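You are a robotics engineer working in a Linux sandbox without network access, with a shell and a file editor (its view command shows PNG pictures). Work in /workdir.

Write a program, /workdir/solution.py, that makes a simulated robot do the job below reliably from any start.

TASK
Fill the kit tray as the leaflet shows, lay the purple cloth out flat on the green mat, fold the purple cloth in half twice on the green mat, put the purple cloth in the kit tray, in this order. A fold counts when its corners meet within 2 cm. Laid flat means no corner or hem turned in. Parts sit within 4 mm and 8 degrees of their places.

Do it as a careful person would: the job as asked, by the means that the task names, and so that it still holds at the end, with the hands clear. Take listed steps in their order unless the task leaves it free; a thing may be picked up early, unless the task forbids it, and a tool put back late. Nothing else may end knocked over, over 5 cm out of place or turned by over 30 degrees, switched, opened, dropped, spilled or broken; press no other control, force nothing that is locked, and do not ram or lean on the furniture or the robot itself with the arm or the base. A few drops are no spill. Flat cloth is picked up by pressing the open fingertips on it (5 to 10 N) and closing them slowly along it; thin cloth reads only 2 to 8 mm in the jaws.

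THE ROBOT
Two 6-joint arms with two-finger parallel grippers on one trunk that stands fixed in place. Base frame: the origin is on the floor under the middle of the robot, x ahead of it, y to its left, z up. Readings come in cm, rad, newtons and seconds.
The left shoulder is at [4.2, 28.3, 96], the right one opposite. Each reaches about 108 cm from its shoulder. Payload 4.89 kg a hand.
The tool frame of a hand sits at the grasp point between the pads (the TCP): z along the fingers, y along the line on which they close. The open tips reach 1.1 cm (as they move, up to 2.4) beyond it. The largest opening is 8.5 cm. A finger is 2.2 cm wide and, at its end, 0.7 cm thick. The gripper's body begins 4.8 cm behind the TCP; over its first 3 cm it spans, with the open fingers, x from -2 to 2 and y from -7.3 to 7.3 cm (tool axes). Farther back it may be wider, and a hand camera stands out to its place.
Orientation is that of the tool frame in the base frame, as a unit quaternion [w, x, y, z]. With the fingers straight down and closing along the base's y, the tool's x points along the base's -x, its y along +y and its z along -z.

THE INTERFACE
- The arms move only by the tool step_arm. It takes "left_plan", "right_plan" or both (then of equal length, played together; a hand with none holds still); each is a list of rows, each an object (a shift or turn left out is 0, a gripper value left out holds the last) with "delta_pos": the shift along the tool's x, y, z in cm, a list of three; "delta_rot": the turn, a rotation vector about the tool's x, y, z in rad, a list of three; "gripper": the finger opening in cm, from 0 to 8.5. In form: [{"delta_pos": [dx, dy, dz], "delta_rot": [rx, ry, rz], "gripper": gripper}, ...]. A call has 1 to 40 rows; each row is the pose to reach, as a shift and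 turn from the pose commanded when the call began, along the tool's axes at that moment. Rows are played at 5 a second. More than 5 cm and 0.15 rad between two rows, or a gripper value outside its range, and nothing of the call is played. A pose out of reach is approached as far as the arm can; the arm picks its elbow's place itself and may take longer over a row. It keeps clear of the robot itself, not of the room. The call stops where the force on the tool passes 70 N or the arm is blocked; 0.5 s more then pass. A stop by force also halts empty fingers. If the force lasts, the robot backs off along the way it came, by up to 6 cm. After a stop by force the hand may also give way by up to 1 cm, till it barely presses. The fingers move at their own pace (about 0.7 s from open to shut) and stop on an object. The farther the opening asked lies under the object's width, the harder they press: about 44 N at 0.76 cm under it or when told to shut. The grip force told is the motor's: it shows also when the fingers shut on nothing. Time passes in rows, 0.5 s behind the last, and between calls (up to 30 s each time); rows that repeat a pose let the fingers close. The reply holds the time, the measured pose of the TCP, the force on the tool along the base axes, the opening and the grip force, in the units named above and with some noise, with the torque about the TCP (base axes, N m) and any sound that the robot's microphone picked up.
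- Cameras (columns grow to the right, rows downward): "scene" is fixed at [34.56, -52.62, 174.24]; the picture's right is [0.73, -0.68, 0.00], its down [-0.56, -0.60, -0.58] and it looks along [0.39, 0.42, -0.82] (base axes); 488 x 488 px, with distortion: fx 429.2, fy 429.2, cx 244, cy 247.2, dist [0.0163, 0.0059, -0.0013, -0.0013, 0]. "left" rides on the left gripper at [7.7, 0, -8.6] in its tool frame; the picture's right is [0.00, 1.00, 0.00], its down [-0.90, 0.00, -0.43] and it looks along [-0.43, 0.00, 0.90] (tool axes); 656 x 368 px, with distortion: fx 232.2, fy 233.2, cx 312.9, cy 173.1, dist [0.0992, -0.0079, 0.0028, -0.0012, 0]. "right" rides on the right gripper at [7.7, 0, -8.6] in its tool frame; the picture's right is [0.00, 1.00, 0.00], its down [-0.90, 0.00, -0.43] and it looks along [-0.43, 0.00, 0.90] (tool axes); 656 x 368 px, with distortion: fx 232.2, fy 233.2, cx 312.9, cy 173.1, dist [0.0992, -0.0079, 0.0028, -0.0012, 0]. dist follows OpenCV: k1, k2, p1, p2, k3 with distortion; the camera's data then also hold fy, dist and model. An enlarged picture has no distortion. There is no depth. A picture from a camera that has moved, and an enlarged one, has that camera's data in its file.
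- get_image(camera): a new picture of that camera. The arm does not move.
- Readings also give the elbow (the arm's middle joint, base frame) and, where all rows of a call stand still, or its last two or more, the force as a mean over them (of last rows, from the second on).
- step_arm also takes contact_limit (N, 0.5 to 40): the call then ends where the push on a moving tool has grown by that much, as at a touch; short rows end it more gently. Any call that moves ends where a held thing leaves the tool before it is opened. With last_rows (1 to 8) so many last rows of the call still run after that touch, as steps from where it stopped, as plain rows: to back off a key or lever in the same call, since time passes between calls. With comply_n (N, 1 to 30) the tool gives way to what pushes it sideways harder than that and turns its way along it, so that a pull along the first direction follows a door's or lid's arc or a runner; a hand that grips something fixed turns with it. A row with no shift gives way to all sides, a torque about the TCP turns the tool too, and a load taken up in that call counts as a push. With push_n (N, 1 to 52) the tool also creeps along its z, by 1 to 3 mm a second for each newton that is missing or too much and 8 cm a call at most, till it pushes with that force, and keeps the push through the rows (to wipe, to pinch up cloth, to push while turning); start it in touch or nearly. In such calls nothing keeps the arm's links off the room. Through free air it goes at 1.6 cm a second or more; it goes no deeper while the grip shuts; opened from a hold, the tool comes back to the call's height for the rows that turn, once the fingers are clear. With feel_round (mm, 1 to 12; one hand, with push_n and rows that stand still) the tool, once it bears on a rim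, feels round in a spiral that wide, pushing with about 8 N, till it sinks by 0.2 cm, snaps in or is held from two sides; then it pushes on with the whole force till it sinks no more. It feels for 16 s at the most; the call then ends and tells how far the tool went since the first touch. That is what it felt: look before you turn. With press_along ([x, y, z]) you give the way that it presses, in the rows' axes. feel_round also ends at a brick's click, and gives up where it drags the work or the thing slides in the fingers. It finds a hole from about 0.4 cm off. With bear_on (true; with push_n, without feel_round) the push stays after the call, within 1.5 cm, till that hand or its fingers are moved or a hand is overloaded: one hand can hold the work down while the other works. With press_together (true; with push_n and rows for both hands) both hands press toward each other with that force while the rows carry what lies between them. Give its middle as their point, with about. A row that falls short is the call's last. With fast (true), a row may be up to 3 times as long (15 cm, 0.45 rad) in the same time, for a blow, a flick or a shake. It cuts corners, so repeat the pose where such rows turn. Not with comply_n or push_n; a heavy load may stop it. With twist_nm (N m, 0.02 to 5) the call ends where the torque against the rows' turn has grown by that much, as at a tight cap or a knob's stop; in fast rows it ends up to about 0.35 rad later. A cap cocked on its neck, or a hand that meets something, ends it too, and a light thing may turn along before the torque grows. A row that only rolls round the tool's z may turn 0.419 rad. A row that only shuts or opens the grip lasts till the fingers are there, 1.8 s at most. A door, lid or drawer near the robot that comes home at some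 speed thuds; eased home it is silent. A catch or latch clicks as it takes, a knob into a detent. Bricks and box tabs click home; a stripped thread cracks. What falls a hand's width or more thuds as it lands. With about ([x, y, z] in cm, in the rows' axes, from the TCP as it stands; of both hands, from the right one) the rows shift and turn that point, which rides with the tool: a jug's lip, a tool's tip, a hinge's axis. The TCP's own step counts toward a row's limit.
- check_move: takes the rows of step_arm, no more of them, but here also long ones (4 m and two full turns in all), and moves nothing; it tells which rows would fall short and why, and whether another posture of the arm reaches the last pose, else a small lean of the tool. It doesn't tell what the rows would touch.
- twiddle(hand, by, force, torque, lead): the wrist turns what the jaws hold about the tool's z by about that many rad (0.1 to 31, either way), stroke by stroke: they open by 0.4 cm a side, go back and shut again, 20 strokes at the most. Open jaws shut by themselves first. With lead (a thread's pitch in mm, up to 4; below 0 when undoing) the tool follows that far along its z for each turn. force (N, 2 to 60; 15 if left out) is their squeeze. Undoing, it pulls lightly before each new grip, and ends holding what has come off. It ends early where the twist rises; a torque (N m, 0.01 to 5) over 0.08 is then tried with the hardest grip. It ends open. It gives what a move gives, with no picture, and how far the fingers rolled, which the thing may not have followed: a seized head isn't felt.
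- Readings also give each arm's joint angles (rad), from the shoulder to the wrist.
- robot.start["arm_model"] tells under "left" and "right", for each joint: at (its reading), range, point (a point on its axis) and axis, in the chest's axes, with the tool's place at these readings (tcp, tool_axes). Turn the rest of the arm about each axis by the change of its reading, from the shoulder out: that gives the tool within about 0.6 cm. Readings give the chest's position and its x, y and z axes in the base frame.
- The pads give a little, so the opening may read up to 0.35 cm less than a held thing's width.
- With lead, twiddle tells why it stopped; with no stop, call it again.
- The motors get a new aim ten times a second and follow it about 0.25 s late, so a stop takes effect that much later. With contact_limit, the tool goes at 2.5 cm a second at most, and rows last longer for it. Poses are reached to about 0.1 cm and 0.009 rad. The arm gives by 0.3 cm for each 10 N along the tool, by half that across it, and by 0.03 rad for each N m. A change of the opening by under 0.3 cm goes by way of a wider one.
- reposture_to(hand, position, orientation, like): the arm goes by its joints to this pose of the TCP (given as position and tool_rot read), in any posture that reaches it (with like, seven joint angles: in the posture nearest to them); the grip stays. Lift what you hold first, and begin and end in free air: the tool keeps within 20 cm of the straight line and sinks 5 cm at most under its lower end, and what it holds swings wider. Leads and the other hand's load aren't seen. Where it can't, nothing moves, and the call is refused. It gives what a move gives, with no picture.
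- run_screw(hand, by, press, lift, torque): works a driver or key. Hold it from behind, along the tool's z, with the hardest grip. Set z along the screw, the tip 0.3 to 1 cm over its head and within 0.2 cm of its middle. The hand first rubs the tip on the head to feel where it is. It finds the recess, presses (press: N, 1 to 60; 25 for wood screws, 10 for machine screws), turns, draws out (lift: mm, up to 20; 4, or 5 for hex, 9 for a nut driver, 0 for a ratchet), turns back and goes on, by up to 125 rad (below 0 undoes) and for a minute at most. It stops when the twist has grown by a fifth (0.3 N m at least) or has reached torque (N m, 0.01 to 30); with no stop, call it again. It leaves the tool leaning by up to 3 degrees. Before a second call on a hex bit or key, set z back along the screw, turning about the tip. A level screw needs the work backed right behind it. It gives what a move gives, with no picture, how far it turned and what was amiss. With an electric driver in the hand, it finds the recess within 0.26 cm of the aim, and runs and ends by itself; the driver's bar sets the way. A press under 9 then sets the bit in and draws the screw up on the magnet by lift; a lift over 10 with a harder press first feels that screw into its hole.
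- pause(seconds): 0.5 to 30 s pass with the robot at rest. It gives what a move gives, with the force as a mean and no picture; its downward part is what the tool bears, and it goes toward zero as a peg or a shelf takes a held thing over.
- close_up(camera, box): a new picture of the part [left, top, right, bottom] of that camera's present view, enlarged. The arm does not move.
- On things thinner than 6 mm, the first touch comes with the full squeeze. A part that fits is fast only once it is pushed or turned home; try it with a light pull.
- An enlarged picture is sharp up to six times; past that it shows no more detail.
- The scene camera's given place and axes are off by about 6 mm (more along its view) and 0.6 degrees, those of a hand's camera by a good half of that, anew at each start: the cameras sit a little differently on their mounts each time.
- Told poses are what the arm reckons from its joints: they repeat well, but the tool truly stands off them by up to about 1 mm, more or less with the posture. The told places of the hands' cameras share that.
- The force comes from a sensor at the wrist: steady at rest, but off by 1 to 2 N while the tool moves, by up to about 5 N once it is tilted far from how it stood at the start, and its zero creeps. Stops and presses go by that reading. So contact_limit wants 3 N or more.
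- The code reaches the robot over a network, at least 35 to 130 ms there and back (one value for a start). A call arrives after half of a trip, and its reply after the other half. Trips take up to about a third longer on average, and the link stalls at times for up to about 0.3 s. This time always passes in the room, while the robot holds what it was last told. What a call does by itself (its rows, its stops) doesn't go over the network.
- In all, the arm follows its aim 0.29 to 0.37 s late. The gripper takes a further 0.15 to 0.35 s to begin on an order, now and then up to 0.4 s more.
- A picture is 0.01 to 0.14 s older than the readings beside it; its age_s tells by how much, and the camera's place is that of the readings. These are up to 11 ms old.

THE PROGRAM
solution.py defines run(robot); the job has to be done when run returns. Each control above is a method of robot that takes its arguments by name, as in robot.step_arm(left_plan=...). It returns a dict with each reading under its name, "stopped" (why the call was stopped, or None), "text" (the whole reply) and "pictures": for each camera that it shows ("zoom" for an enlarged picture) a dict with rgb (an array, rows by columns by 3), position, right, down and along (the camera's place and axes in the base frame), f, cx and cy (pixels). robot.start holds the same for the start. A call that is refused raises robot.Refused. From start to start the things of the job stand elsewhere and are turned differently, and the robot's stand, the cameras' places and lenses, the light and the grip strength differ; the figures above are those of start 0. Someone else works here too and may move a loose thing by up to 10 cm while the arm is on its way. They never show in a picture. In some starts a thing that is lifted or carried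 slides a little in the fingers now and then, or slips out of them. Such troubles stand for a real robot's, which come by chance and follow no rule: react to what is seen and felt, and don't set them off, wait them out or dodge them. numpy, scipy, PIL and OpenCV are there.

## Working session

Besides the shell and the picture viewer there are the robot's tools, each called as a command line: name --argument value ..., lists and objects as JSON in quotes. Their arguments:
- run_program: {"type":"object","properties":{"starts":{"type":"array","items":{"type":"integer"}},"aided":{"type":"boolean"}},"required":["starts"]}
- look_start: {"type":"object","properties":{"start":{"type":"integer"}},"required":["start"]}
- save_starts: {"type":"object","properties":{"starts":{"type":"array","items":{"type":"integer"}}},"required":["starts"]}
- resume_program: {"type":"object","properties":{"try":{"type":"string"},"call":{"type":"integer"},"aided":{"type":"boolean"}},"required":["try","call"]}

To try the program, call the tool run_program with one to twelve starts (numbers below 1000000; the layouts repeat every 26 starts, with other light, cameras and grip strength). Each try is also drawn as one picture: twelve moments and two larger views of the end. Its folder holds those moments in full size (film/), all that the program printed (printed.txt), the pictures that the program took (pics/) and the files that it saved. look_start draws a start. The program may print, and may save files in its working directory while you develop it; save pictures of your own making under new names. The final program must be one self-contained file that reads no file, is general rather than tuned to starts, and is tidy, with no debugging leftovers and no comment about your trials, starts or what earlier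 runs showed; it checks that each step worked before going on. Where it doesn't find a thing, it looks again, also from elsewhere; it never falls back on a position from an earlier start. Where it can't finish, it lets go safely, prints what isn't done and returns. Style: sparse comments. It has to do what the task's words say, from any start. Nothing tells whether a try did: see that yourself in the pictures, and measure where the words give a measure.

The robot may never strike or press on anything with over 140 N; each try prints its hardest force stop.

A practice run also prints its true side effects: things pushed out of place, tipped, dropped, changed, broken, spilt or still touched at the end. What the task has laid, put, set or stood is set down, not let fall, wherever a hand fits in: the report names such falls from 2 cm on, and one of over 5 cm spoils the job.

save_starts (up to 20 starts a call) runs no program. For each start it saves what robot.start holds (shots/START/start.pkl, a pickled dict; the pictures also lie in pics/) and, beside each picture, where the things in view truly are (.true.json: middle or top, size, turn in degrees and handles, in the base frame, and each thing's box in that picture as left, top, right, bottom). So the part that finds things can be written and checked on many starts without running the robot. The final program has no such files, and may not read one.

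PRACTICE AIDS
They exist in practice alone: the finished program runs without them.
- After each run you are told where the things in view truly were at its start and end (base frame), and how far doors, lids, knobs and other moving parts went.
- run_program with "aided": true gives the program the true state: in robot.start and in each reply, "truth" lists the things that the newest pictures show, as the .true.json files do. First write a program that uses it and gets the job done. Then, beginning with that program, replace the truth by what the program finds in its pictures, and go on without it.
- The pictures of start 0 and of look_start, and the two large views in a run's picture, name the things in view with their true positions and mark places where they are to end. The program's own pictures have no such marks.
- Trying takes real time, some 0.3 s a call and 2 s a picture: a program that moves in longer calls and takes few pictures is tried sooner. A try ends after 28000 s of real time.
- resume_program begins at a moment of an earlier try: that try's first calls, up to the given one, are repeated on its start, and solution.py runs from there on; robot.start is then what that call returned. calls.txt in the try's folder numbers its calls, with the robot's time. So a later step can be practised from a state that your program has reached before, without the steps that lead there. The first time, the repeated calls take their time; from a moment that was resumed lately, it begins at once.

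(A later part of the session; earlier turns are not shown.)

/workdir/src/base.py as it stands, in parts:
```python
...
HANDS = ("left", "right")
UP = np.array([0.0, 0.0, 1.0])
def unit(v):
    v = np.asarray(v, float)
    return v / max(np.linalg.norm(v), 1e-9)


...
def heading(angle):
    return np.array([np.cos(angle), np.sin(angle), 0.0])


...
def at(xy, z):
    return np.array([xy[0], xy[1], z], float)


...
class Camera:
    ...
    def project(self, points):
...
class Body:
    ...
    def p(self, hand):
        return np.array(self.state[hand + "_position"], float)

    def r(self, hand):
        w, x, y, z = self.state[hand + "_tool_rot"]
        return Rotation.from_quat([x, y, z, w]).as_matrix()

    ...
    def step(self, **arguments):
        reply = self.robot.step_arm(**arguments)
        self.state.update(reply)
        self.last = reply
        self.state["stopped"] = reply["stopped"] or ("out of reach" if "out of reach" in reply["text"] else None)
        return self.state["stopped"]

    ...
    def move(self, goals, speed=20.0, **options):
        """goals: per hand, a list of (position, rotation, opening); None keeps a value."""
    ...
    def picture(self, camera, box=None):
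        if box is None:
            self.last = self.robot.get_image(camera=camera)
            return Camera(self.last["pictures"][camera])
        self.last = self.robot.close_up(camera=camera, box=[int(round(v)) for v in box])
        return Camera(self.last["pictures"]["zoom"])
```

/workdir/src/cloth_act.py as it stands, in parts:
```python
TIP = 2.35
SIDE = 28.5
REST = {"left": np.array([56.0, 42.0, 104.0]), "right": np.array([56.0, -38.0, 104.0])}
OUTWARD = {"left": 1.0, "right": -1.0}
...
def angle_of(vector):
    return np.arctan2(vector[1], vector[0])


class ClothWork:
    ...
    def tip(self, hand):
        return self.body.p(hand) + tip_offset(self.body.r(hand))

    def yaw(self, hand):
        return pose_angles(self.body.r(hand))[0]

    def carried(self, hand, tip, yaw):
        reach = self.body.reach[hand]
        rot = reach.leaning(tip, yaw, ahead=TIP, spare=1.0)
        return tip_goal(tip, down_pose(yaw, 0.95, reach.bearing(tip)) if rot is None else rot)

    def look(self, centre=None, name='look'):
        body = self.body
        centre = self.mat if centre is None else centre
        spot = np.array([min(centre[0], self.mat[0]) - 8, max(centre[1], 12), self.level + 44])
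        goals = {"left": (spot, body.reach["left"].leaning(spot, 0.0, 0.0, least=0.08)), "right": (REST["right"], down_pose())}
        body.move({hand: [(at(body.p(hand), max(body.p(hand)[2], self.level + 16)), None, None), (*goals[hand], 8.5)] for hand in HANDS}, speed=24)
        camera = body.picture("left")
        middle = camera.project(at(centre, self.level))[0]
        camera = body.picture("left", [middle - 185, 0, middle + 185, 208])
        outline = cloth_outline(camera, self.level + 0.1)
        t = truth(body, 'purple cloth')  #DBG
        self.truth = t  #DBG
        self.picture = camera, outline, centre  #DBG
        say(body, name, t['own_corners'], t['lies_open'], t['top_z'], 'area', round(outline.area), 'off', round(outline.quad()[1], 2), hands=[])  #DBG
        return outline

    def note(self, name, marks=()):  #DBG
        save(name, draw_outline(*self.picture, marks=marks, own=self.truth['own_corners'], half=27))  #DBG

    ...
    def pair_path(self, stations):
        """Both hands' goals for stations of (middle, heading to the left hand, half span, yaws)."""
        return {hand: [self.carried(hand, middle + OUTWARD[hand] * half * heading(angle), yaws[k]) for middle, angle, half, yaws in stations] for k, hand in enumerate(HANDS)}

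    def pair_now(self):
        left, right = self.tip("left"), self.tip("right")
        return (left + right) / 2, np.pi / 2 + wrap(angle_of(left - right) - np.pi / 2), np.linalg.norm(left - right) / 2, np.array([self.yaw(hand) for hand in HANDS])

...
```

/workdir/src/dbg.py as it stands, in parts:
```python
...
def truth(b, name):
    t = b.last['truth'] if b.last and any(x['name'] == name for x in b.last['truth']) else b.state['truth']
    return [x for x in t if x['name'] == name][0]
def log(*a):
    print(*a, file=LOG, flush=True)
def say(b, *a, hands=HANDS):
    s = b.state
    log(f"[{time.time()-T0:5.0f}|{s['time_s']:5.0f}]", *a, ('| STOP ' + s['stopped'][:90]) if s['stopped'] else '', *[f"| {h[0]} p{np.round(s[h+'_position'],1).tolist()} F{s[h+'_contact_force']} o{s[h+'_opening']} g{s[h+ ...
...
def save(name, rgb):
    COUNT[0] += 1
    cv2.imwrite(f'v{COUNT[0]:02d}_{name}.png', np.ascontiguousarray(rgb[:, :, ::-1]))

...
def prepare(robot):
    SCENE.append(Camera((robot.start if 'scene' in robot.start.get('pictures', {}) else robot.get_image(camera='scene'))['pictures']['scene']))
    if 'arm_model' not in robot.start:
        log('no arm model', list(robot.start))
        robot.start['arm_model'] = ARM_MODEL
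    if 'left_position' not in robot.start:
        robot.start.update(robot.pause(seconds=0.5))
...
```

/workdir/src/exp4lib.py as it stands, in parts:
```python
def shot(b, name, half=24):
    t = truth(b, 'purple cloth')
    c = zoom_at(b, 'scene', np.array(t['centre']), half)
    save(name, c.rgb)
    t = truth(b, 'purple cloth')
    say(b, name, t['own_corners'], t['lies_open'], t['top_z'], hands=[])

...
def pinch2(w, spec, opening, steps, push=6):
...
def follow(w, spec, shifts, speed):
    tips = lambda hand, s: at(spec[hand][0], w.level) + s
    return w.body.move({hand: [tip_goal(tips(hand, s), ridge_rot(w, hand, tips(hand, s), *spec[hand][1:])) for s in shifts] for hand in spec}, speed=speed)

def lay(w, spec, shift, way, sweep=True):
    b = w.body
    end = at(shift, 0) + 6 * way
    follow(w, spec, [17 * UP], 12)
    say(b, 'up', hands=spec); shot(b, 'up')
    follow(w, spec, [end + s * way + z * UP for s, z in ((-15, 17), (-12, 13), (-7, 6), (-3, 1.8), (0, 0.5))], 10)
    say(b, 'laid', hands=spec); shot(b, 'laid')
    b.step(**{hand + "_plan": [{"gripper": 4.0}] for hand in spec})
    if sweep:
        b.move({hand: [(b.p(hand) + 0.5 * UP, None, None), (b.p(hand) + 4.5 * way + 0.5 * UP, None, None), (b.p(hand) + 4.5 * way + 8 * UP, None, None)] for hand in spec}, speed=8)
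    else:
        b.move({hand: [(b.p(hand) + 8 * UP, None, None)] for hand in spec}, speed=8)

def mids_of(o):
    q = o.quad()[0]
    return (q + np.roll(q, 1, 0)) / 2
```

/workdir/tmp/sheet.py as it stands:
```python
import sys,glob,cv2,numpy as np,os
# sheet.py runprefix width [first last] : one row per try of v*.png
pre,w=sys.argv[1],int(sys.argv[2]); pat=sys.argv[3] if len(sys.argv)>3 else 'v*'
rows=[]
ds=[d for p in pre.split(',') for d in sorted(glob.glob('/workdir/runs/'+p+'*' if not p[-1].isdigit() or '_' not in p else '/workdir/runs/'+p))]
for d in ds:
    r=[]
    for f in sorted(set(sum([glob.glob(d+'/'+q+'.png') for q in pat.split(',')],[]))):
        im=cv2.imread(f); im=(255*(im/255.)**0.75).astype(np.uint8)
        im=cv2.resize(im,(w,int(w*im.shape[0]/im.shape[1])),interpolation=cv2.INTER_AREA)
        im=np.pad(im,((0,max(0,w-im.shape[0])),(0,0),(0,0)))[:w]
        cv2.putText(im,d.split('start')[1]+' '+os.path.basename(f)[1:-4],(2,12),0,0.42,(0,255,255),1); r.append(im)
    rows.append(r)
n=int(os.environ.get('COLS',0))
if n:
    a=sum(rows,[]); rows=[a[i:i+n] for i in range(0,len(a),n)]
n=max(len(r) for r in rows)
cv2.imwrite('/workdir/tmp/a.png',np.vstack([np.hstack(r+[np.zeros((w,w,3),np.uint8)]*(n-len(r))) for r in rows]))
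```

View /workdir/tmp/a.png

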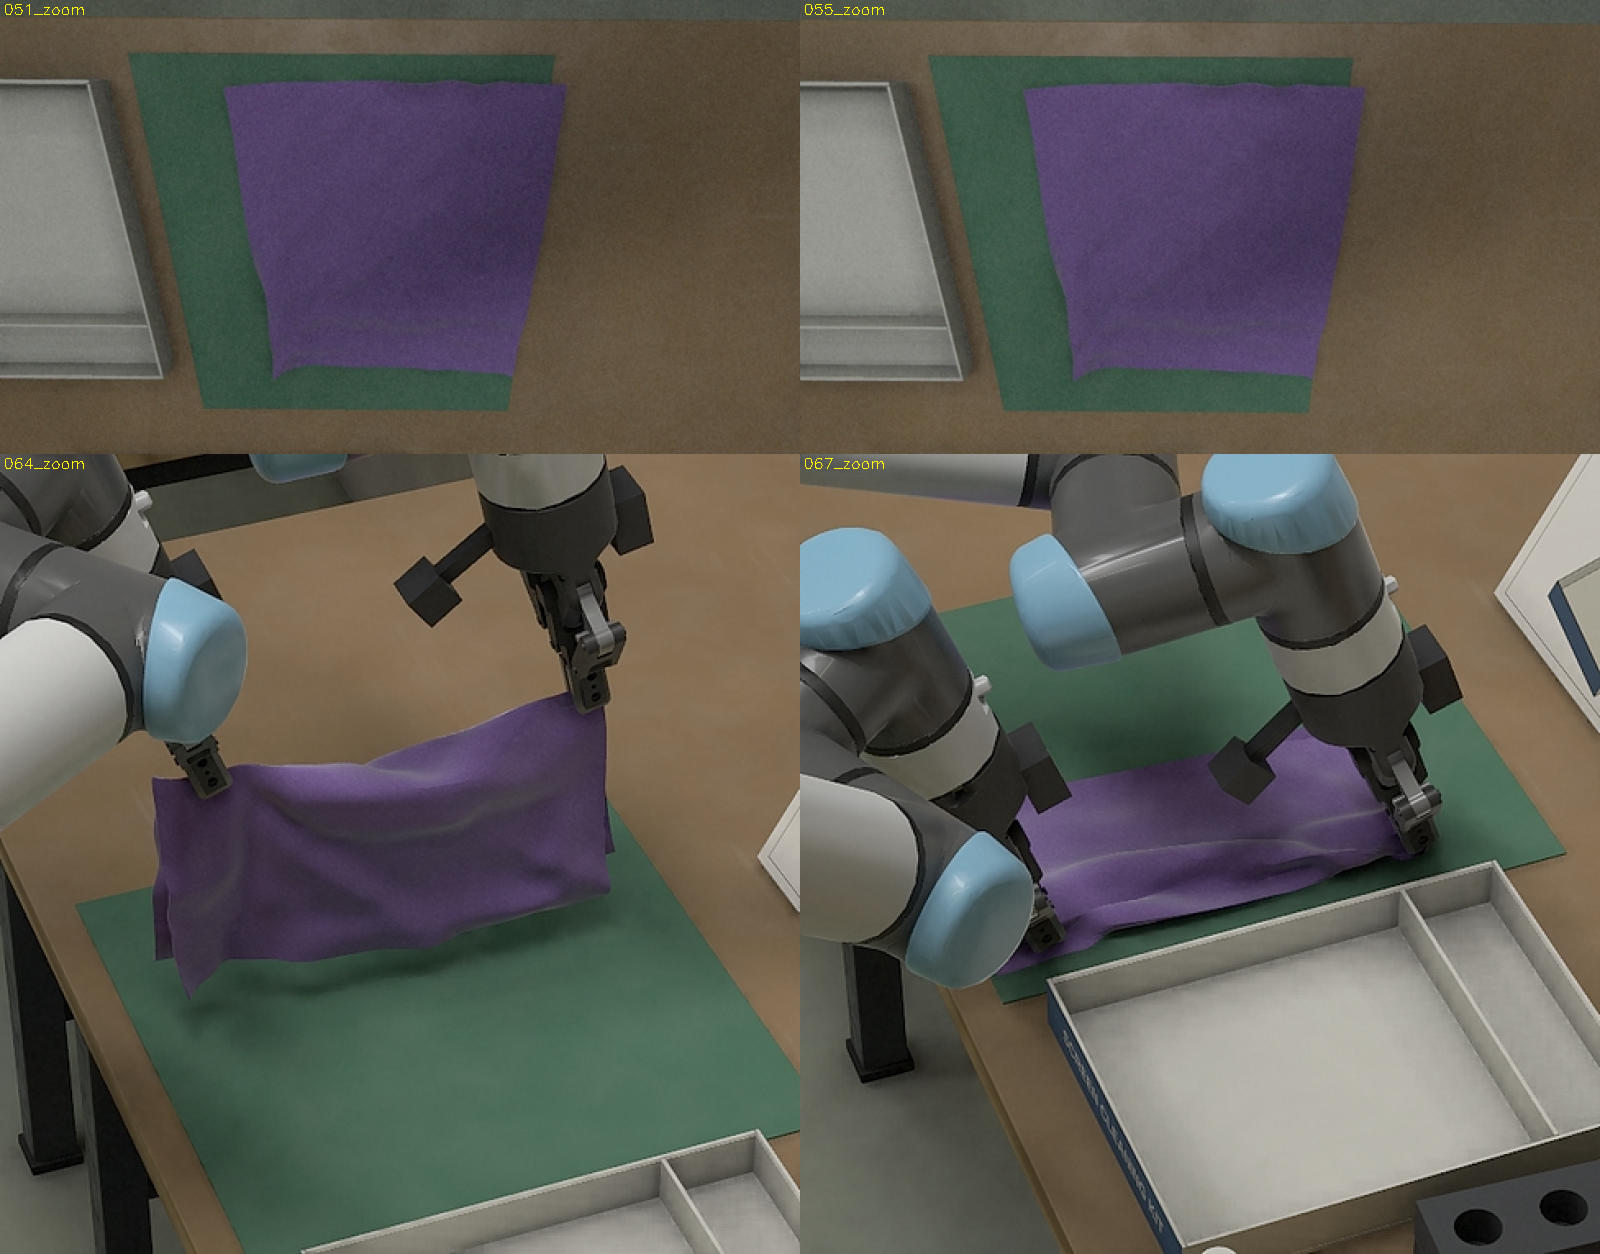

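```bash
cd /workdir/src; python3 - <<'EOF'
s=open('cloth_act.py').read()
s=s.replace('''        middle = camera.project(at(centre, self.level))[0]
''','''        middle = np.clip(camera.project(at(centre, self.level))[0], 185, 656 - 185)
''').replace("SIDE = 28.5","SIDE = 29.5")
s=s.replace('''        body.move({hand: [(at(body.p(hand), max(body.p(hand)[2], self.level + 16)), None, None), (*goals[hand], 8.5)] for hand in HANDS}, speed=24)
''','''        rise = {hand: self.carried(hand, at(self.tip(hand), max(self.tip(hand)[2], self.level + 14)), self.yaw(hand)) for hand in HANDS}
        body.move({hand: [rise[hand], (*goals[hand], 8.5)] for hand in HANDS}, speed=24)
''')
open('cloth_act.py','w').write(s)
s=open('dbg.py').read()
s+='''
def variant():
    import os
    for k in range(100):
        try:
            os.mkdir(f'/workdir/tmp/var/{k}'); log('variant', k); return k
        except FileExistsError:
            pass
'''
open('dbg.py','w').write(s)
EOF
cat > exp5.py <<'EOF'

def run(robot):
    prepare(robot)
    v = variant()
    b = Body(robot)
    mat = np.array(truth(b, 'green mat')['top'])
    w = ClothWork(b, mat)
    half = w.pair_now()[2] - 0.1
    spec = {h: (mat[:2] + [0, OUTWARD[h] * half], 0.0, 0.0) for h in HANDS}
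    follow(w, spec, [np.array([x, 0, z]) for x, z in ((-25, 31), (-25, 20), (-10, 9), (3, 3), (9.5, 0.4))], 15)
    say(b, 'laid'); shot(b, 'laid')
    down = lambda h: (b.r(h).T @ -UP).tolist()
    if v == 0:
        b.step(**{h + "_plan": [{"gripper": 4.0}] for h in HANDS})
        b.step(**{h + "_plan": [{}] * 2 for h in HANDS}, push_n=3)
    else:
        b.step(**{h + "_plan": [{}] * 2 for h in HANDS}, push_n=4)
        say(b, 'pressed')
        b.step(**{h + "_plan": [{"gripper": 4.5}] for h in HANDS})
    say(b, 'open'); shot(b, 'open')
    b.move({h: [(b.p(h) + OUTWARD[h] * (4.0, 1.5)[v] * heading(np.pi / 2), None, None)] for h in HANDS}, speed=3, push_n=3)
    say(b, 'wiped'); shot(b, 'wiped')
    b.move({h: [(b.p(h) - 5 * b.r(h)[:, 2], None, None)] for h in HANDS}, speed=10)
    o = w.look(); w.note('flat'); shot(b, 'end')
EOF
cat base.py dbg.py cloth_see.py cloth_act.py exp4lib.py exp5.py > ../solution.py; rm -rf ../tmp/var; mkdir ../tmp/var
```

```text
(no output)
```

resume_program --try "009_start50" --call 31 --aided true

```text
start 50: the program ran to its end; ended at 85 s after 13 calls; force stops 0; side effects: none; picture: runs/015_start50/film.png
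truly, at the start (base frame, cm): kit tray middle [84.5, -14.5, 75.7], turned -90.0 degrees; foam block middle [93.0, -30.8, 76.1], turned 175.0 degrees; blue spray bottle middle [88.7, -38.4, 78.8], turned -26.0 degrees; green refill bottle middle [70.4, -30.8, 78.1], turned -7.0 degrees; yellow swab tube middle [84.6, -49.3, 77.6], turned 95.0 degrees; red lens brush middle [100.6, -43.6, 77.9], turned 56.0 degrees; purple cloth middle [83.5, 47.5, 76.2], its own corners [[74.9, 52.7, 75.6], [81.7, 45.4, 74.3], [79.2, 42.7, 76.0], [86.0, 58.3, 74.1]], 24% lying open; green mat top [86.5, 16.5, 74.2], turned -90.0 degrees; kit tray top [81.5, -14.5, 74.3], turned -90.0 degrees
truly, at the end (base frame, cm): kit tray middle [84.5, -14.5, 75.7], turned -90.0 degrees; foam block middle [93.0, -30.8, 76.1], turned 175.0 degrees; blue spray bottle middle [88.7, -38.4, 78.8], turned -26.0 degrees; green refill bottle middle [70.4, -30.8, 78.1], turned -7.0 degrees; yellow swab tube middle [84.6, -49.3, 77.6], turned 95.0 degrees; red lens brush middle [100.6, -43.6, 77.9], turned 56.0 degrees; purple cloth middle [85.2, 14.5, 74.5], its own corners [[71.6, 30.4, 74.8], [70.7, 1.4, 74.9], [98.6, 0.1, 74.6], [100.8, 26.1, 74.4]], 92% lying open; green mat top [86.5, 16.5, 74.2], turned -90.0 degrees; kit tray top [81.5, -14.5, 74.3], turned -90.0 degrees
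```

resume_program --try "009_start50" --call 31 --aided true

```text
start 50: the program ran to its end; ended at 84 s after 13 calls; force stops 0; side effects: none; picture: runs/016_start50/film.png
truly, at the start (base frame, cm): kit tray middle [84.5, -14.5, 75.7], turned -90.0 degrees; foam block middle [93.0, -30.8, 76.1], turned 175.0 degrees; blue spray bottle middle [88.7, -38.4, 78.8], turned -26.0 degrees; green refill bottle middle [70.4, -30.8, 78.1], turned -7.0 degrees; yellow swab tube middle [84.6, -49.3, 77.6], turned 95.0 degrees; red lens brush middle [100.6, -43.6, 77.9], turned 56.0 degrees; purple cloth middle [83.5, 47.5, 76.2], its own corners [[74.9, 52.7, 75.6], [81.7, 45.4, 74.3], [79.2, 42.7, 76.0], [86.0, 58.3, 74.1]], 24% lying open; green mat top [86.5, 16.5, 74.2], turned -90.0 degrees; kit tray top [81.5, -14.5, 74.3], turned -90.0 degrees
truly, at the end (base frame, cm): kit tray middle [84.5, -14.5, 75.7], turned -90.0 degrees; foam block middle [93.0, -30.8, 76.1], turned 175.0 degrees; blue spray bottle middle [88.7, -38.4, 78.8], turned -26.0 degrees; green refill bottle middle [70.4, -30.8, 78.1], turned -7.0 degrees; yellow swab tube middle [84.6, -49.3, 77.6], turned 95.0 degrees; red lens brush middle [100.6, -43.6, 77.9], turned 56.0 degrees; purple cloth middle [84.9, 15.6, 74.5], its own corners [[70.9, 30.8, 74.8], [71.0, 1.3, 74.9], [99.3, 3.6, 75.0], [99.6, 28.9, 74.7]], 90% lying open; green mat top [86.5, 16.5, 74.2], turned -90.0 degrees; kit tray top [81.5, -14.5, 74.3], turned -90.0 degrees
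```

```bash
cd /workdir; cat runs/01[56]_start50/log.txt | cut -c1-300; python3 tmp/sheet.py 015,016 380
```

```text
variant 0
[  202|   73] laid  | l p[96.1, 28.6, 77.1] F[-0.7, -3.9, -0.2] o0.25 g7.9 | r p[95.4, 4.3, 77.2] F[-2.0, 4.3, 2.9] o0.33 g7.2
[  204|   73] laid [[70.7, 30.8, 74.8], [70.9, 1.4, 74.9], [98.1, 4.6, 76.6], [98.8, 28.9, 75.2]] 0.88 77.6 
[  212|   77] open  | l p[96.2, 28.8, 76.8] F[-0.4, 0.0, 0.3] o4.05 g0.0 | r p[95.4, 4.3, 77.1] F[-1.7, 1.0, -0.5] o4.0 g0.1
[  214|   77] open [[70.7, 30.8, 74.8], [70.9, 1.3, 74.9], [99.3, 3.7, 74.8], [99.7, 28.8, 74.8]] 0.9 76.2 
[  220|   79] wiped  | l p[96.1, 32.8, 76.5] F[-0.5, -0.9, 1.7] o4.05 g0.7 | r p[95.7, 0.4, 76.8] F[-1.8, 1.9, 1.4] o4.05 g0.3
[  221|   79] wiped [[71.6, 30.3, 74.8], [70.7, 1.4, 74.9], [99.0, 0.5, 74.7], [100.6, 26.6, 74.4]] 0.92 75.7 
[  232|   85] look [[71.6, 30.4, 74.8], [70.7, 1.4, 74.9], [98.6, 0.1, 74.6], [100.8, 26.1, 74.4]] 0.92 75.9 area 801 off 1.03 
[  233|   85] end [[71.6, 30.4, 74.8], [70.7, 1.4, 74.9], [98.6, 0.1, 74.6], [100.8, 26.1, 74.4]] 0.92 75.9 
variant 1
[   24|   73] laid  | l p[96.1, 28.6, 77.0] F[-0.8, -3.6, 0.0] o0.25 g7.8 | r p[95.4, 4.2, 77.3] F[-1.8, 4.0, 1.7] o0.28 g7.1
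[   25|   73] laid [[70.8, 30.8, 74.8], [70.9, 1.3, 74.9], [98.2, 4.6, 76.6], [98.8, 28.9, 75.2]] 0.88 77.6 
[   28|   75] pressed  | l p[96.1, 28.6, 76.8] F[0.4, -4.2, 2.6] o0.25 g7.5 | r p[95.4, 4.2, 77.2] F[-2.3, 4.9, 2.5] o0.33 g7.4
[   33|   78] open  | l p[96.1, 28.6, 76.9] F[-0.2, -0.2, -0.2] o4.53 g0.0 | r p[95.4, 4.3, 77.3] F[-1.2, 0.9, -0.6] o4.47 g0.0
[   34|   78] open [[70.9, 30.8, 74.8], [71.0, 1.3, 74.9], [99.3, 3.6, 74.9], [99.6, 28.7, 74.6]] 0.9 76.4 
[   36|   79] wiped  | l p[96.1, 30.0, 76.6] F[-0.1, -1.0, 1.0] o4.55 g0.9 | r p[95.5, 2.8, 77.0] F[-1.8, 0.8, -0.6] o4.47 g0.1
[   37|   79] wiped [[70.9, 30.8, 74.8], [71.0, 1.3, 74.9], [99.3, 3.6, 75.1], [99.6, 29.0, 74.8]] 0.9 76.4 
[   43|   84] look [[70.9, 30.8, 74.8], [71.0, 1.3, 74.9], [99.3, 3.6, 75.0], [99.6, 28.9, 74.7]] 0.9 76.4 area 788 off 0.92 
[   44|   84] end [[70.9, 30.8, 74.8], [71.0, 1.3, 74.9], [99.3, 3.6, 75.0], [99.6, 28.9, 74.7]] 0.9 76.4 
```

View /workdir/tmp/a.png

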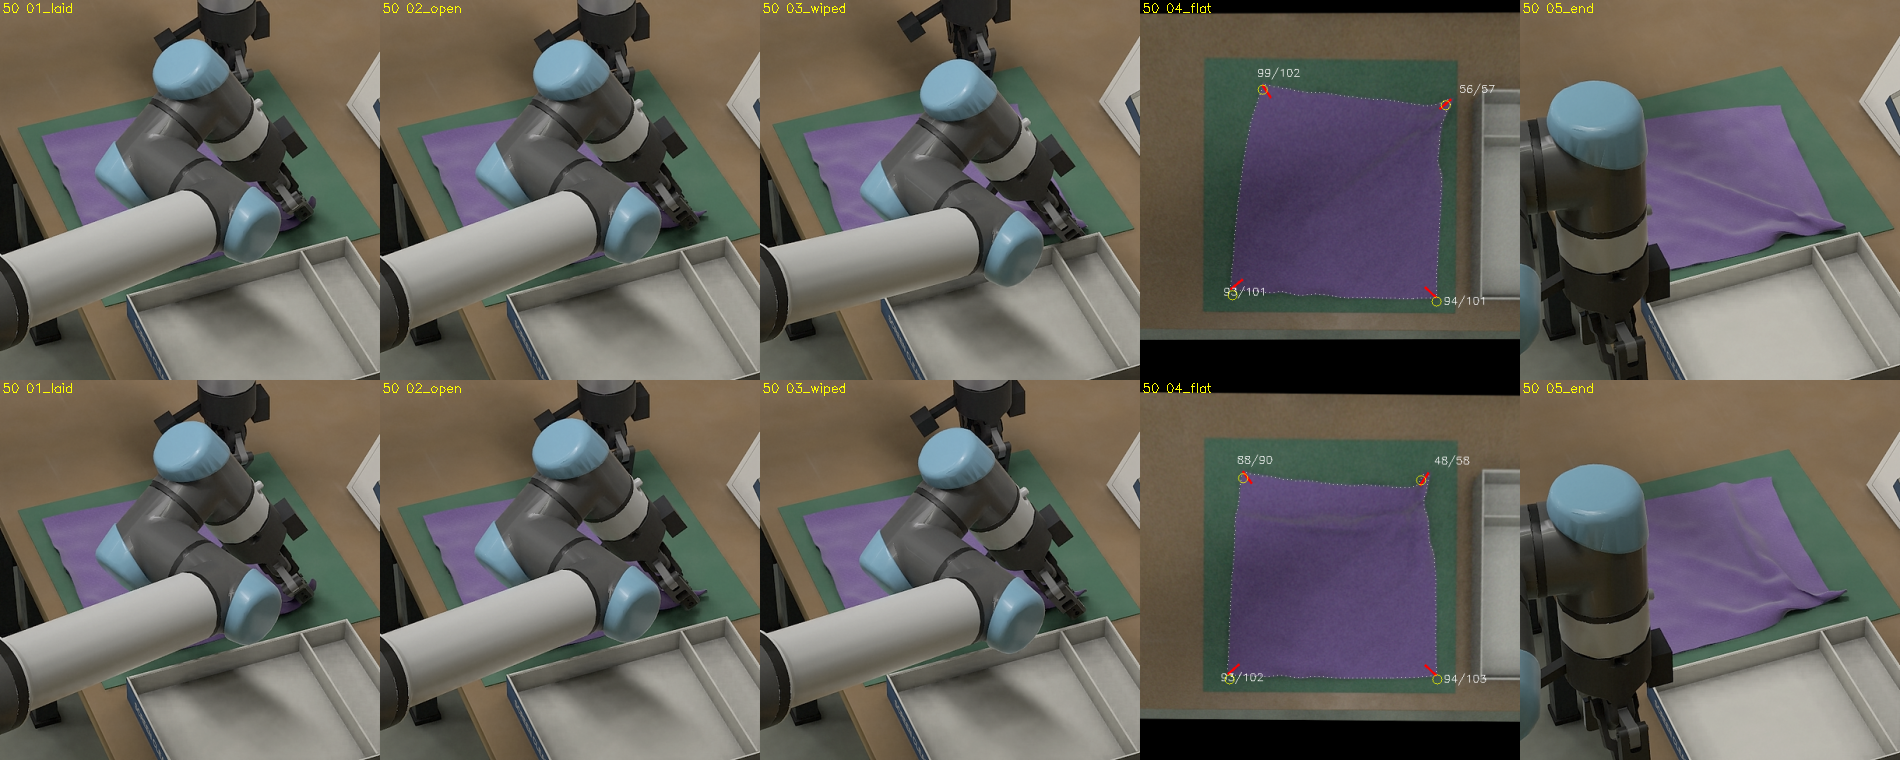

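```bash
cd /workdir/src; cat > exp5.py <<'EOF'

def run(robot):
    prepare(robot)
    v = variant()
    b = Body(robot)
    mat = np.array(truth(b, 'green mat')['top'])
    w = ClothWork(b, mat)
    half = w.pair_now()[2] - 0.4
    yaw = [0.0, 0.7, 0.7, 0.0][v]
    spec = {h: (mat[:2] + [0, OUTWARD[h] * half], OUTWARD[h] * yaw, 0.0) for h in HANDS}
    end = [3.0, 3.0, 0.3, 6.0][v]
    xe = [9.5, -6, -6, 9][v]
    follow(w, spec, [np.array([x, 0, z]) for x, z in ((-25, 31), (-25, 20), (xe - 12, 9), (xe - 4, max(3, end)), (xe, end))], 15)
    say(b, 'laid'); save('held', b.picture('right', [200, 60, 456, 300]).rgb)
    if v != 2:
        b.step(**{h + "_plan": [{"gripper": 5.0}] for h in HANDS})
    else:
        b.step(**{h + "_plan": [{}] * 4 for h in HANDS}, push_n=6)
        say(b, 'pressed')
        b.step(**{h + "_plan": [{"gripper": g} for g in (1.5, 3, 5)] for h in HANDS}, push_n=6)
    say(b, 'open'); save('open', b.picture('right', [200, 60, 456, 300]).rgb)
    b.move({h: [(b.p(h) - 5 * b.r(h)[:, 2], None, None)] for h in HANDS}, speed=10)
    save('up', b.picture('right', [200, 20, 456, 260]).rgb)
    o = w.look(); w.note('flat'); shot(b, 'end')
EOF
cat base.py dbg.py cloth_see.py cloth_act.py exp4lib.py exp5.py > ../solution.py; rm -rf ../tmp/var; mkdir ../tmp/var
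```

```text
(no output)
```

resume_program --try "009_start50" --call 31 --aided true

```text
start 50: the program ran to its end; ended at 81 s after 11 calls; force stops 0; side effects: none; picture: runs/017_start50/film.png
truly, at the start (base frame, cm): kit tray middle [84.5, -14.5, 75.7], turned -90.0 degrees; foam block middle [93.0, -30.8, 76.1], turned 175.0 degrees; blue spray bottle middle [88.7, -38.4, 78.8], turned -26.0 degrees; green refill bottle middle [70.4, -30.8, 78.1], turned -7.0 degrees; yellow swab tube middle [84.6, -49.3, 77.6], turned 95.0 degrees; red lens brush middle [100.6, -43.6, 77.9], turned 56.0 degrees; purple cloth middle [83.5, 47.5, 76.2], its own corners [[74.9, 52.7, 75.6], [81.7, 45.4, 74.3], [79.2, 42.7, 76.0], [86.0, 58.3, 74.1]], 24% lying open; green mat top [86.5, 16.5, 74.2], turned -90.0 degrees; kit tray top [81.5, -14.5, 74.3], turned -90.0 degrees
truly, at the end (base frame, cm): kit tray middle [84.5, -14.5, 75.7], turned -90.0 degrees; foam block middle [93.0, -30.8, 76.1], turned 175.0 degrees; blue spray bottle middle [88.7, -38.4, 78.8], turned -26.0 degrees; green refill bottle middle [70.4, -30.8, 78.1], turned -7.0 degrees; yellow swab tube middle [84.6, -49.3, 77.6], turned 95.0 degrees; red lens brush middle [100.6, -43.6, 77.9], turned 56.0 degrees; purple cloth middle [85.7, 15.5, 74.5], its own corners [[70.9, 30.4, 74.8], [72.1, 0.9, 74.9], [100.9, 2.3, 75.2], [100.5, 29.2, 74.4]], 95% lying open; green mat top [86.5, 16.5, 74.2], turned -90.0 degrees; kit tray top [81.5, -14.5, 74.3], turned -90.0 degrees
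```

resume_program --try "009_start50" --call 31 --aided true

```text
start 50: the program ran to its end; ended at 80 s after 11 calls; force stops 0; side effects: none; picture: runs/018_start50/film.png
truly, at the start (base frame, cm): kit tray middle [84.5, -14.5, 75.7], turned -90.0 degrees; foam block middle [93.0, -30.8, 76.1], turned 175.0 degrees; blue spray bottle middle [88.7, -38.4, 78.8], turned -26.0 degrees; green refill bottle middle [70.4, -30.8, 78.1], turned -7.0 degrees; yellow swab tube middle [84.6, -49.3, 77.6], turned 95.0 degrees; red lens brush middle [100.6, -43.6, 77.9], turned 56.0 degrees; purple cloth middle [83.5, 47.5, 76.2], its own corners [[74.9, 52.7, 75.6], [81.7, 45.4, 74.3], [79.2, 42.7, 76.0], [86.0, 58.3, 74.1]], 24% lying open; green mat top [86.5, 16.5, 74.2], turned -90.0 degrees; kit tray top [81.5, -14.5, 74.3], turned -90.0 degrees
truly, at the end (base frame, cm): kit tray middle [84.5, -14.5, 75.7], turned -90.0 degrees; foam block middle [93.0, -30.8, 76.1], turned 175.0 degrees; blue spray bottle middle [88.7, -38.4, 78.8], turned -26.0 degrees; green refill bottle middle [70.4, -30.8, 78.1], turned -7.0 degrees; yellow swab tube middle [84.6, -49.3, 77.6], turned 95.0 degrees; red lens brush middle [100.6, -43.6, 77.9], turned 56.0 degrees; purple cloth middle [70.8, 16.4, 71.5], its own corners [[63.6, 31.8, 63.7], [64.3, 3.9, 61.1], [82.0, 1.0, 74.4], [84.3, 29.3, 74.5]], 60% lying open; green mat top [86.5, 16.5, 74.2], turned -90.0 degrees; kit tray top [81.5, -14.5, 74.3], turned -90.0 degrees
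```

resume_program --try "009_start50" --call 31 --aided true

```text
start 50: the program ran to its end; ended at 82 s after 12 calls; force stops 0; side effects: none; picture: runs/019_start50/film.png
truly, at the start (base frame, cm): kit tray middle [84.5, -14.5, 75.7], turned -90.0 degrees; foam block middle [93.0, -30.8, 76.1], turned 175.0 degrees; blue spray bottle middle [88.7, -38.4, 78.8], turned -26.0 degrees; green refill bottle middle [70.4, -30.8, 78.1], turned -7.0 degrees; yellow swab tube middle [84.6, -49.3, 77.6], turned 95.0 degrees; red lens brush middle [100.6, -43.6, 77.9], turned 56.0 degrees; purple cloth middle [83.5, 47.5, 76.2], its own corners [[74.9, 52.7, 75.6], [81.7, 45.4, 74.3], [79.2, 42.7, 76.0], [86.0, 58.3, 74.1]], 24% lying open; green mat top [86.5, 16.5, 74.2], turned -90.0 degrees; kit tray top [81.5, -14.5, 74.3], turned -90.0 degrees
truly, at the end (base frame, cm): kit tray middle [84.5, -14.5, 75.7], turned -90.0 degrees; foam block middle [93.0, -30.8, 76.1], turned 175.0 degrees; blue spray bottle middle [88.7, -38.4, 78.8], turned -26.0 degrees; green refill bottle middle [70.4, -30.8, 78.1], turned -7.0 degrees; yellow swab tube middle [84.6, -49.3, 77.6], turned 95.0 degrees; red lens brush middle [100.6, -43.6, 77.9], turned 56.0 degrees; purple cloth middle [70.5, 16.4, 71.3], its own corners [[63.8, 31.2, 62.7], [64.3, 3.4, 61.0], [81.9, 1.8, 74.4], [83.4, 29.3, 74.6]], 57% lying open; green mat top [86.5, 16.5, 74.2], turned -90.0 degrees; kit tray top [81.5, -14.5, 74.3], turned -90.0 degrees
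```

```bash
cd /workdir; cat runs/01[789]_start50/log.txt | cut -c1-220; python3 tmp/sheet.py 017,018,019 380
```

```text
variant 0
[   32|   74] laid  | l p[96.1, 28.5, 79.5] F[-0.3, -1.2, -0.3] o0.2 g7.6 | r p[95.5, 4.4, 79.6] F[-2.0, 2.0, -0.4] o0.28 g6.7
[   37|   75] open  | l p[96.1, 28.5, 79.6] F[-0.2, 0.0, 0.1] o5.0 g0.0 | r p[95.5, 4.4, 79.7] F[-1.5, 0.6, -0.7] o5.0 g0.0
[   46|   81] look [[70.9, 30.4, 74.8], [72.1, 0.9, 74.9], [100.9, 2.3, 75.2], [100.5, 29.2, 74.4]] 0.95 76.3 area 820 off 1.26 
[   46|   81] end [[70.9, 30.4, 74.8], [72.1, 0.9, 74.9], [100.9, 2.3, 75.2], [100.5, 29.2, 74.4]] 0.95 76.3 
variant 1
[   30|   73] laid  | l p[80.5, 28.5, 79.6] F[-0.5, -1.9, 0.1] o0.2 g7.6 | r p[80.4, 4.4, 79.6] F[-0.5, 2.1, -0.3] o0.28 g6.7
[   35|   74] open  | l p[80.5, 28.6, 79.6] F[0.2, -0.2, -0.1] o5.05 g0.0 | r p[80.4, 4.4, 79.6] F[-0.4, 0.3, -0.3] o5.0 g0.1
[   46|   80] look [[63.6, 31.8, 63.7], [64.3, 3.9, 61.1], [82.0, 1.0, 74.4], [84.3, 29.3, 74.5]] 0.6 75.3 area 502 off 0.45 
[   47|   80] end [[63.6, 31.8, 63.7], [64.3, 3.9, 61.1], [82.0, 1.0, 74.4], [84.3, 29.3, 74.5]] 0.6 75.3 
variant 2
[   33|   73] laid  | l p[80.5, 28.5, 76.9] F[-0.9, -2.5, 0.5] o0.2 g7.4 | r p[80.4, 4.4, 76.9] F[-0.3, 2.3, 0.0] o0.28 g6.8
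[   41|   75] pressed  | l p[80.5, 28.5, 76.8] F[-1.7, -1.0, 6.6] o0.2 g7.3 | r p[80.4, 4.5, 76.8] F[-1.8, 1.2, 6.1] o0.28 g7.2
[   49|   77] open  | l p[80.4, 28.6, 76.5] F[-0.8, 0.0, 2.1] o5.0 g0.2 | r p[80.4, 4.4, 76.5] F[-1.1, -0.2, 3.3] o5.05 g0.0
[   62|   82] look [[63.8, 31.2, 62.7], [64.3, 3.4, 61.0], [81.9, 1.8, 74.4], [83.4, 29.3, 74.6]] 0.57 75.0 area 482 off 0.51 
[   63|   82] end [[63.8, 31.2, 62.7], [64.3, 3.4, 61.0], [81.9, 1.8, 74.4], [83.4, 29.3, 74.6]] 0.57 75.0 
```

View /workdir/tmp/a.png

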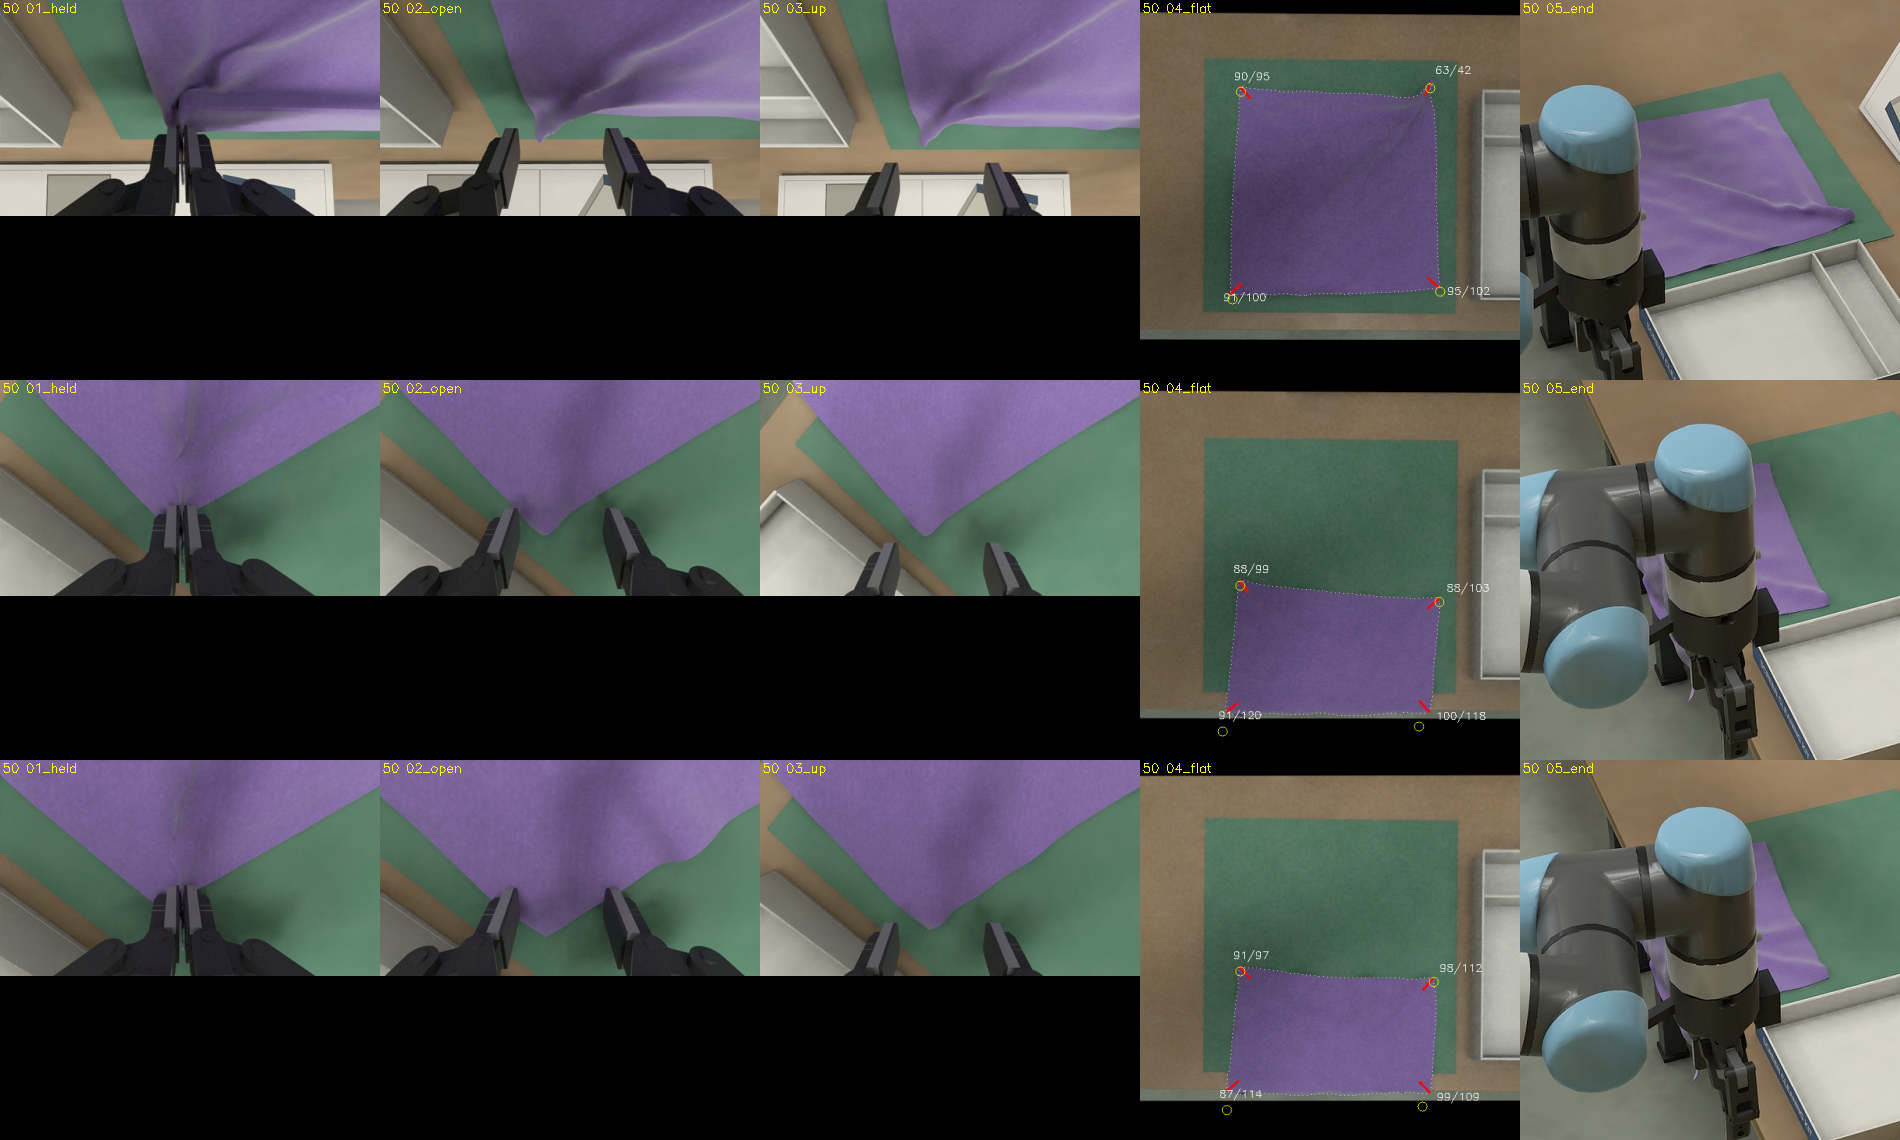

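```bash
cd /workdir/src; python3 - <<'EOF'
s=open('exp4lib.py').read()
a=s.index('def lay(')
e=s.index('def mids_of')
s=s[:a]+'''def lay(w, spec, shift, way, drag=8, height=1.5, sweep=0):
    b = w.body
    end = at(shift, 0) + 6 * way
    follow(w, spec, [18 * UP], 12)
    axis = unit(at(spec['left'][0] - spec['right'][0], 0))
    p0 = {h: b.p(h) for h in spec}
    b.move({h: [(b.p(h) + OUTWARD[h] * 3 * axis, None, None)] for h in spec}, speed=1.5, contact_limit=3)
    for h in spec:
        spec[h] = (spec[h][0] + (b.p(h) - p0[h] - 0.25 * OUTWARD[h] * axis)[:2],) + spec[h][1:]
    say(b, 'up', hands=spec); shot(b, 'up')
    follow(w, spec, [end + s * way + z * UP for s, z in ((-15 - drag, 18), (-12 - drag, 13), (-6 - drag, 7), (-5, 3), (0, height))], 10)
    say(b, 'laid', hands=spec); shot(b, 'laid')
    b.step(**{hand + "_plan": [{"gripper": 4.0}] for hand in spec})
    b.move({hand: [(b.p(hand) + sweep * way, None, None), (b.p(hand) + sweep * way + 6 * UP, None, None)] for hand in spec}, speed=8)

'''+s[e:]
open('exp4lib.py','w').write(s)
EOF
cat > exp5.py <<'EOF'

def run(robot):
    prepare(robot)
    v = variant()
    b = Body(robot)
    mat = np.array(truth(b, 'green mat')['top'])
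    w = ClothWork(b, mat)
    half = w.pair_now()[2] - 0.4
    path = ((-25, 31), (-25, 20), (-4, 9), (4, 4), (8.5, 3))
    b.move(w.pair_path([(np.array([w.mat[0] + x, w.mat[1] + 2, w.level + z]), np.pi / 2, half, np.array([0.8, -0.8])) for x, z in path]), speed=15)
    say(b, 'laid')
    b.step(**{h + "_plan": [{"gripper": 5.0}] for h in HANDS})
    b.move({h: [(b.p(h) - 5 * b.r(h)[:, 2], None, None)] for h in HANDS}, speed=10)
    o = w.look(); w.note('flat'); shot(b, 'end')
    mids = mids_of(o)
    F, N = mids[mids[:, 0].argmax()], mids[mids[:, 0].argmin()]
    a = angle_of(F - N); d = heading(a)[:2]
    spec = {'left': (F - 2.2 * d, a, 0.0), 'right': (N + 2.2 * d, a, 0.35)}
    pinch2(w, spec, 4.0, 6)
    lay(w, spec, np.array([83.5, 11]) - (F + N) / 2, heading(a - np.pi / 2))
    o = w.look(); w.note('fold1'); save('raw', w.picture[0].rgb)
    mids = mids_of(o)
    L, R = mids[mids[:, 1].argmax()], mids[mids[:, 1].argmin()]
    a = angle_of(L - R); d = heading(a)[:2]
    spec = {'left': (L - 2.2 * d, a - np.pi, 0.27), 'right': (R + 2.2 * d, a, 0.27)}
    pinch2(w, spec, 4.0, 6)
    lay(w, spec, np.array([77, 11]) - (L + R) / 2, heading(a + np.pi / 2), drag=4)
    o = w.look(); w.note('fold2'); save('raw', w.picture[0].rgb)
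EOF
cat base.py dbg.py cloth_see.py cloth_act.py exp4lib.py exp5.py > ../solution.py; rm -rf ../tmp/var; mkdir ../tmp/var
```

```text
(no output)
```

resume_program --try "009_start50" --call 31 --aided true

```text
start 50: the program ran to its end; ended at 141 s after 38 calls; force stops 0; side effects: none; picture: runs/020_start50/film.png
truly, at the start (base frame, cm): kit tray middle [84.5, -14.5, 75.7], turned -90.0 degrees; foam block middle [93.0, -30.8, 76.1], turned 175.0 degrees; blue spray bottle middle [88.7, -38.4, 78.8], turned -26.0 degrees; green refill bottle middle [70.4, -30.8, 78.1], turned -7.0 degrees; yellow swab tube middle [84.6, -49.3, 77.6], turned 95.0 degrees; red lens brush middle [100.6, -43.6, 77.9], turned 56.0 degrees; purple cloth middle [83.5, 47.5, 76.2], its own corners [[74.9, 52.7, 75.6], [81.7, 45.4, 74.3], [79.2, 42.7, 76.0], [86.0, 58.3, 74.1]], 24% lying open; green mat top [86.5, 16.5, 74.2], turned -90.0 degrees; kit tray top [81.5, -14.5, 74.3], turned -90.0 degrees
truly, at the end (base frame, cm): kit tray middle [84.5, -14.5, 75.7], turned -90.0 degrees; foam block middle [93.0, -30.8, 76.1], turned 175.0 degrees; blue spray bottle middle [88.7, -38.4, 78.8], turned -26.0 degrees; green refill bottle middle [70.4, -30.8, 78.1], turned -7.0 degrees; yellow swab tube middle [84.6, -49.3, 77.6], turned 95.0 degrees; red lens brush middle [100.6, -43.6, 77.9], turned 56.0 degrees; purple cloth middle [80.9, 27.5, 75.6], its own corners [[66.7, 28.5, 74.1], [66.4, 25.5, 74.1], [94.0, 24.0, 74.5], [94.9, 28.2, 74.3]], 30% lying open; green mat top [86.5, 16.5, 74.2], turned -90.0 degrees; kit tray top [81.5, -14.5, 74.3], turned -90.0 degrees
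```

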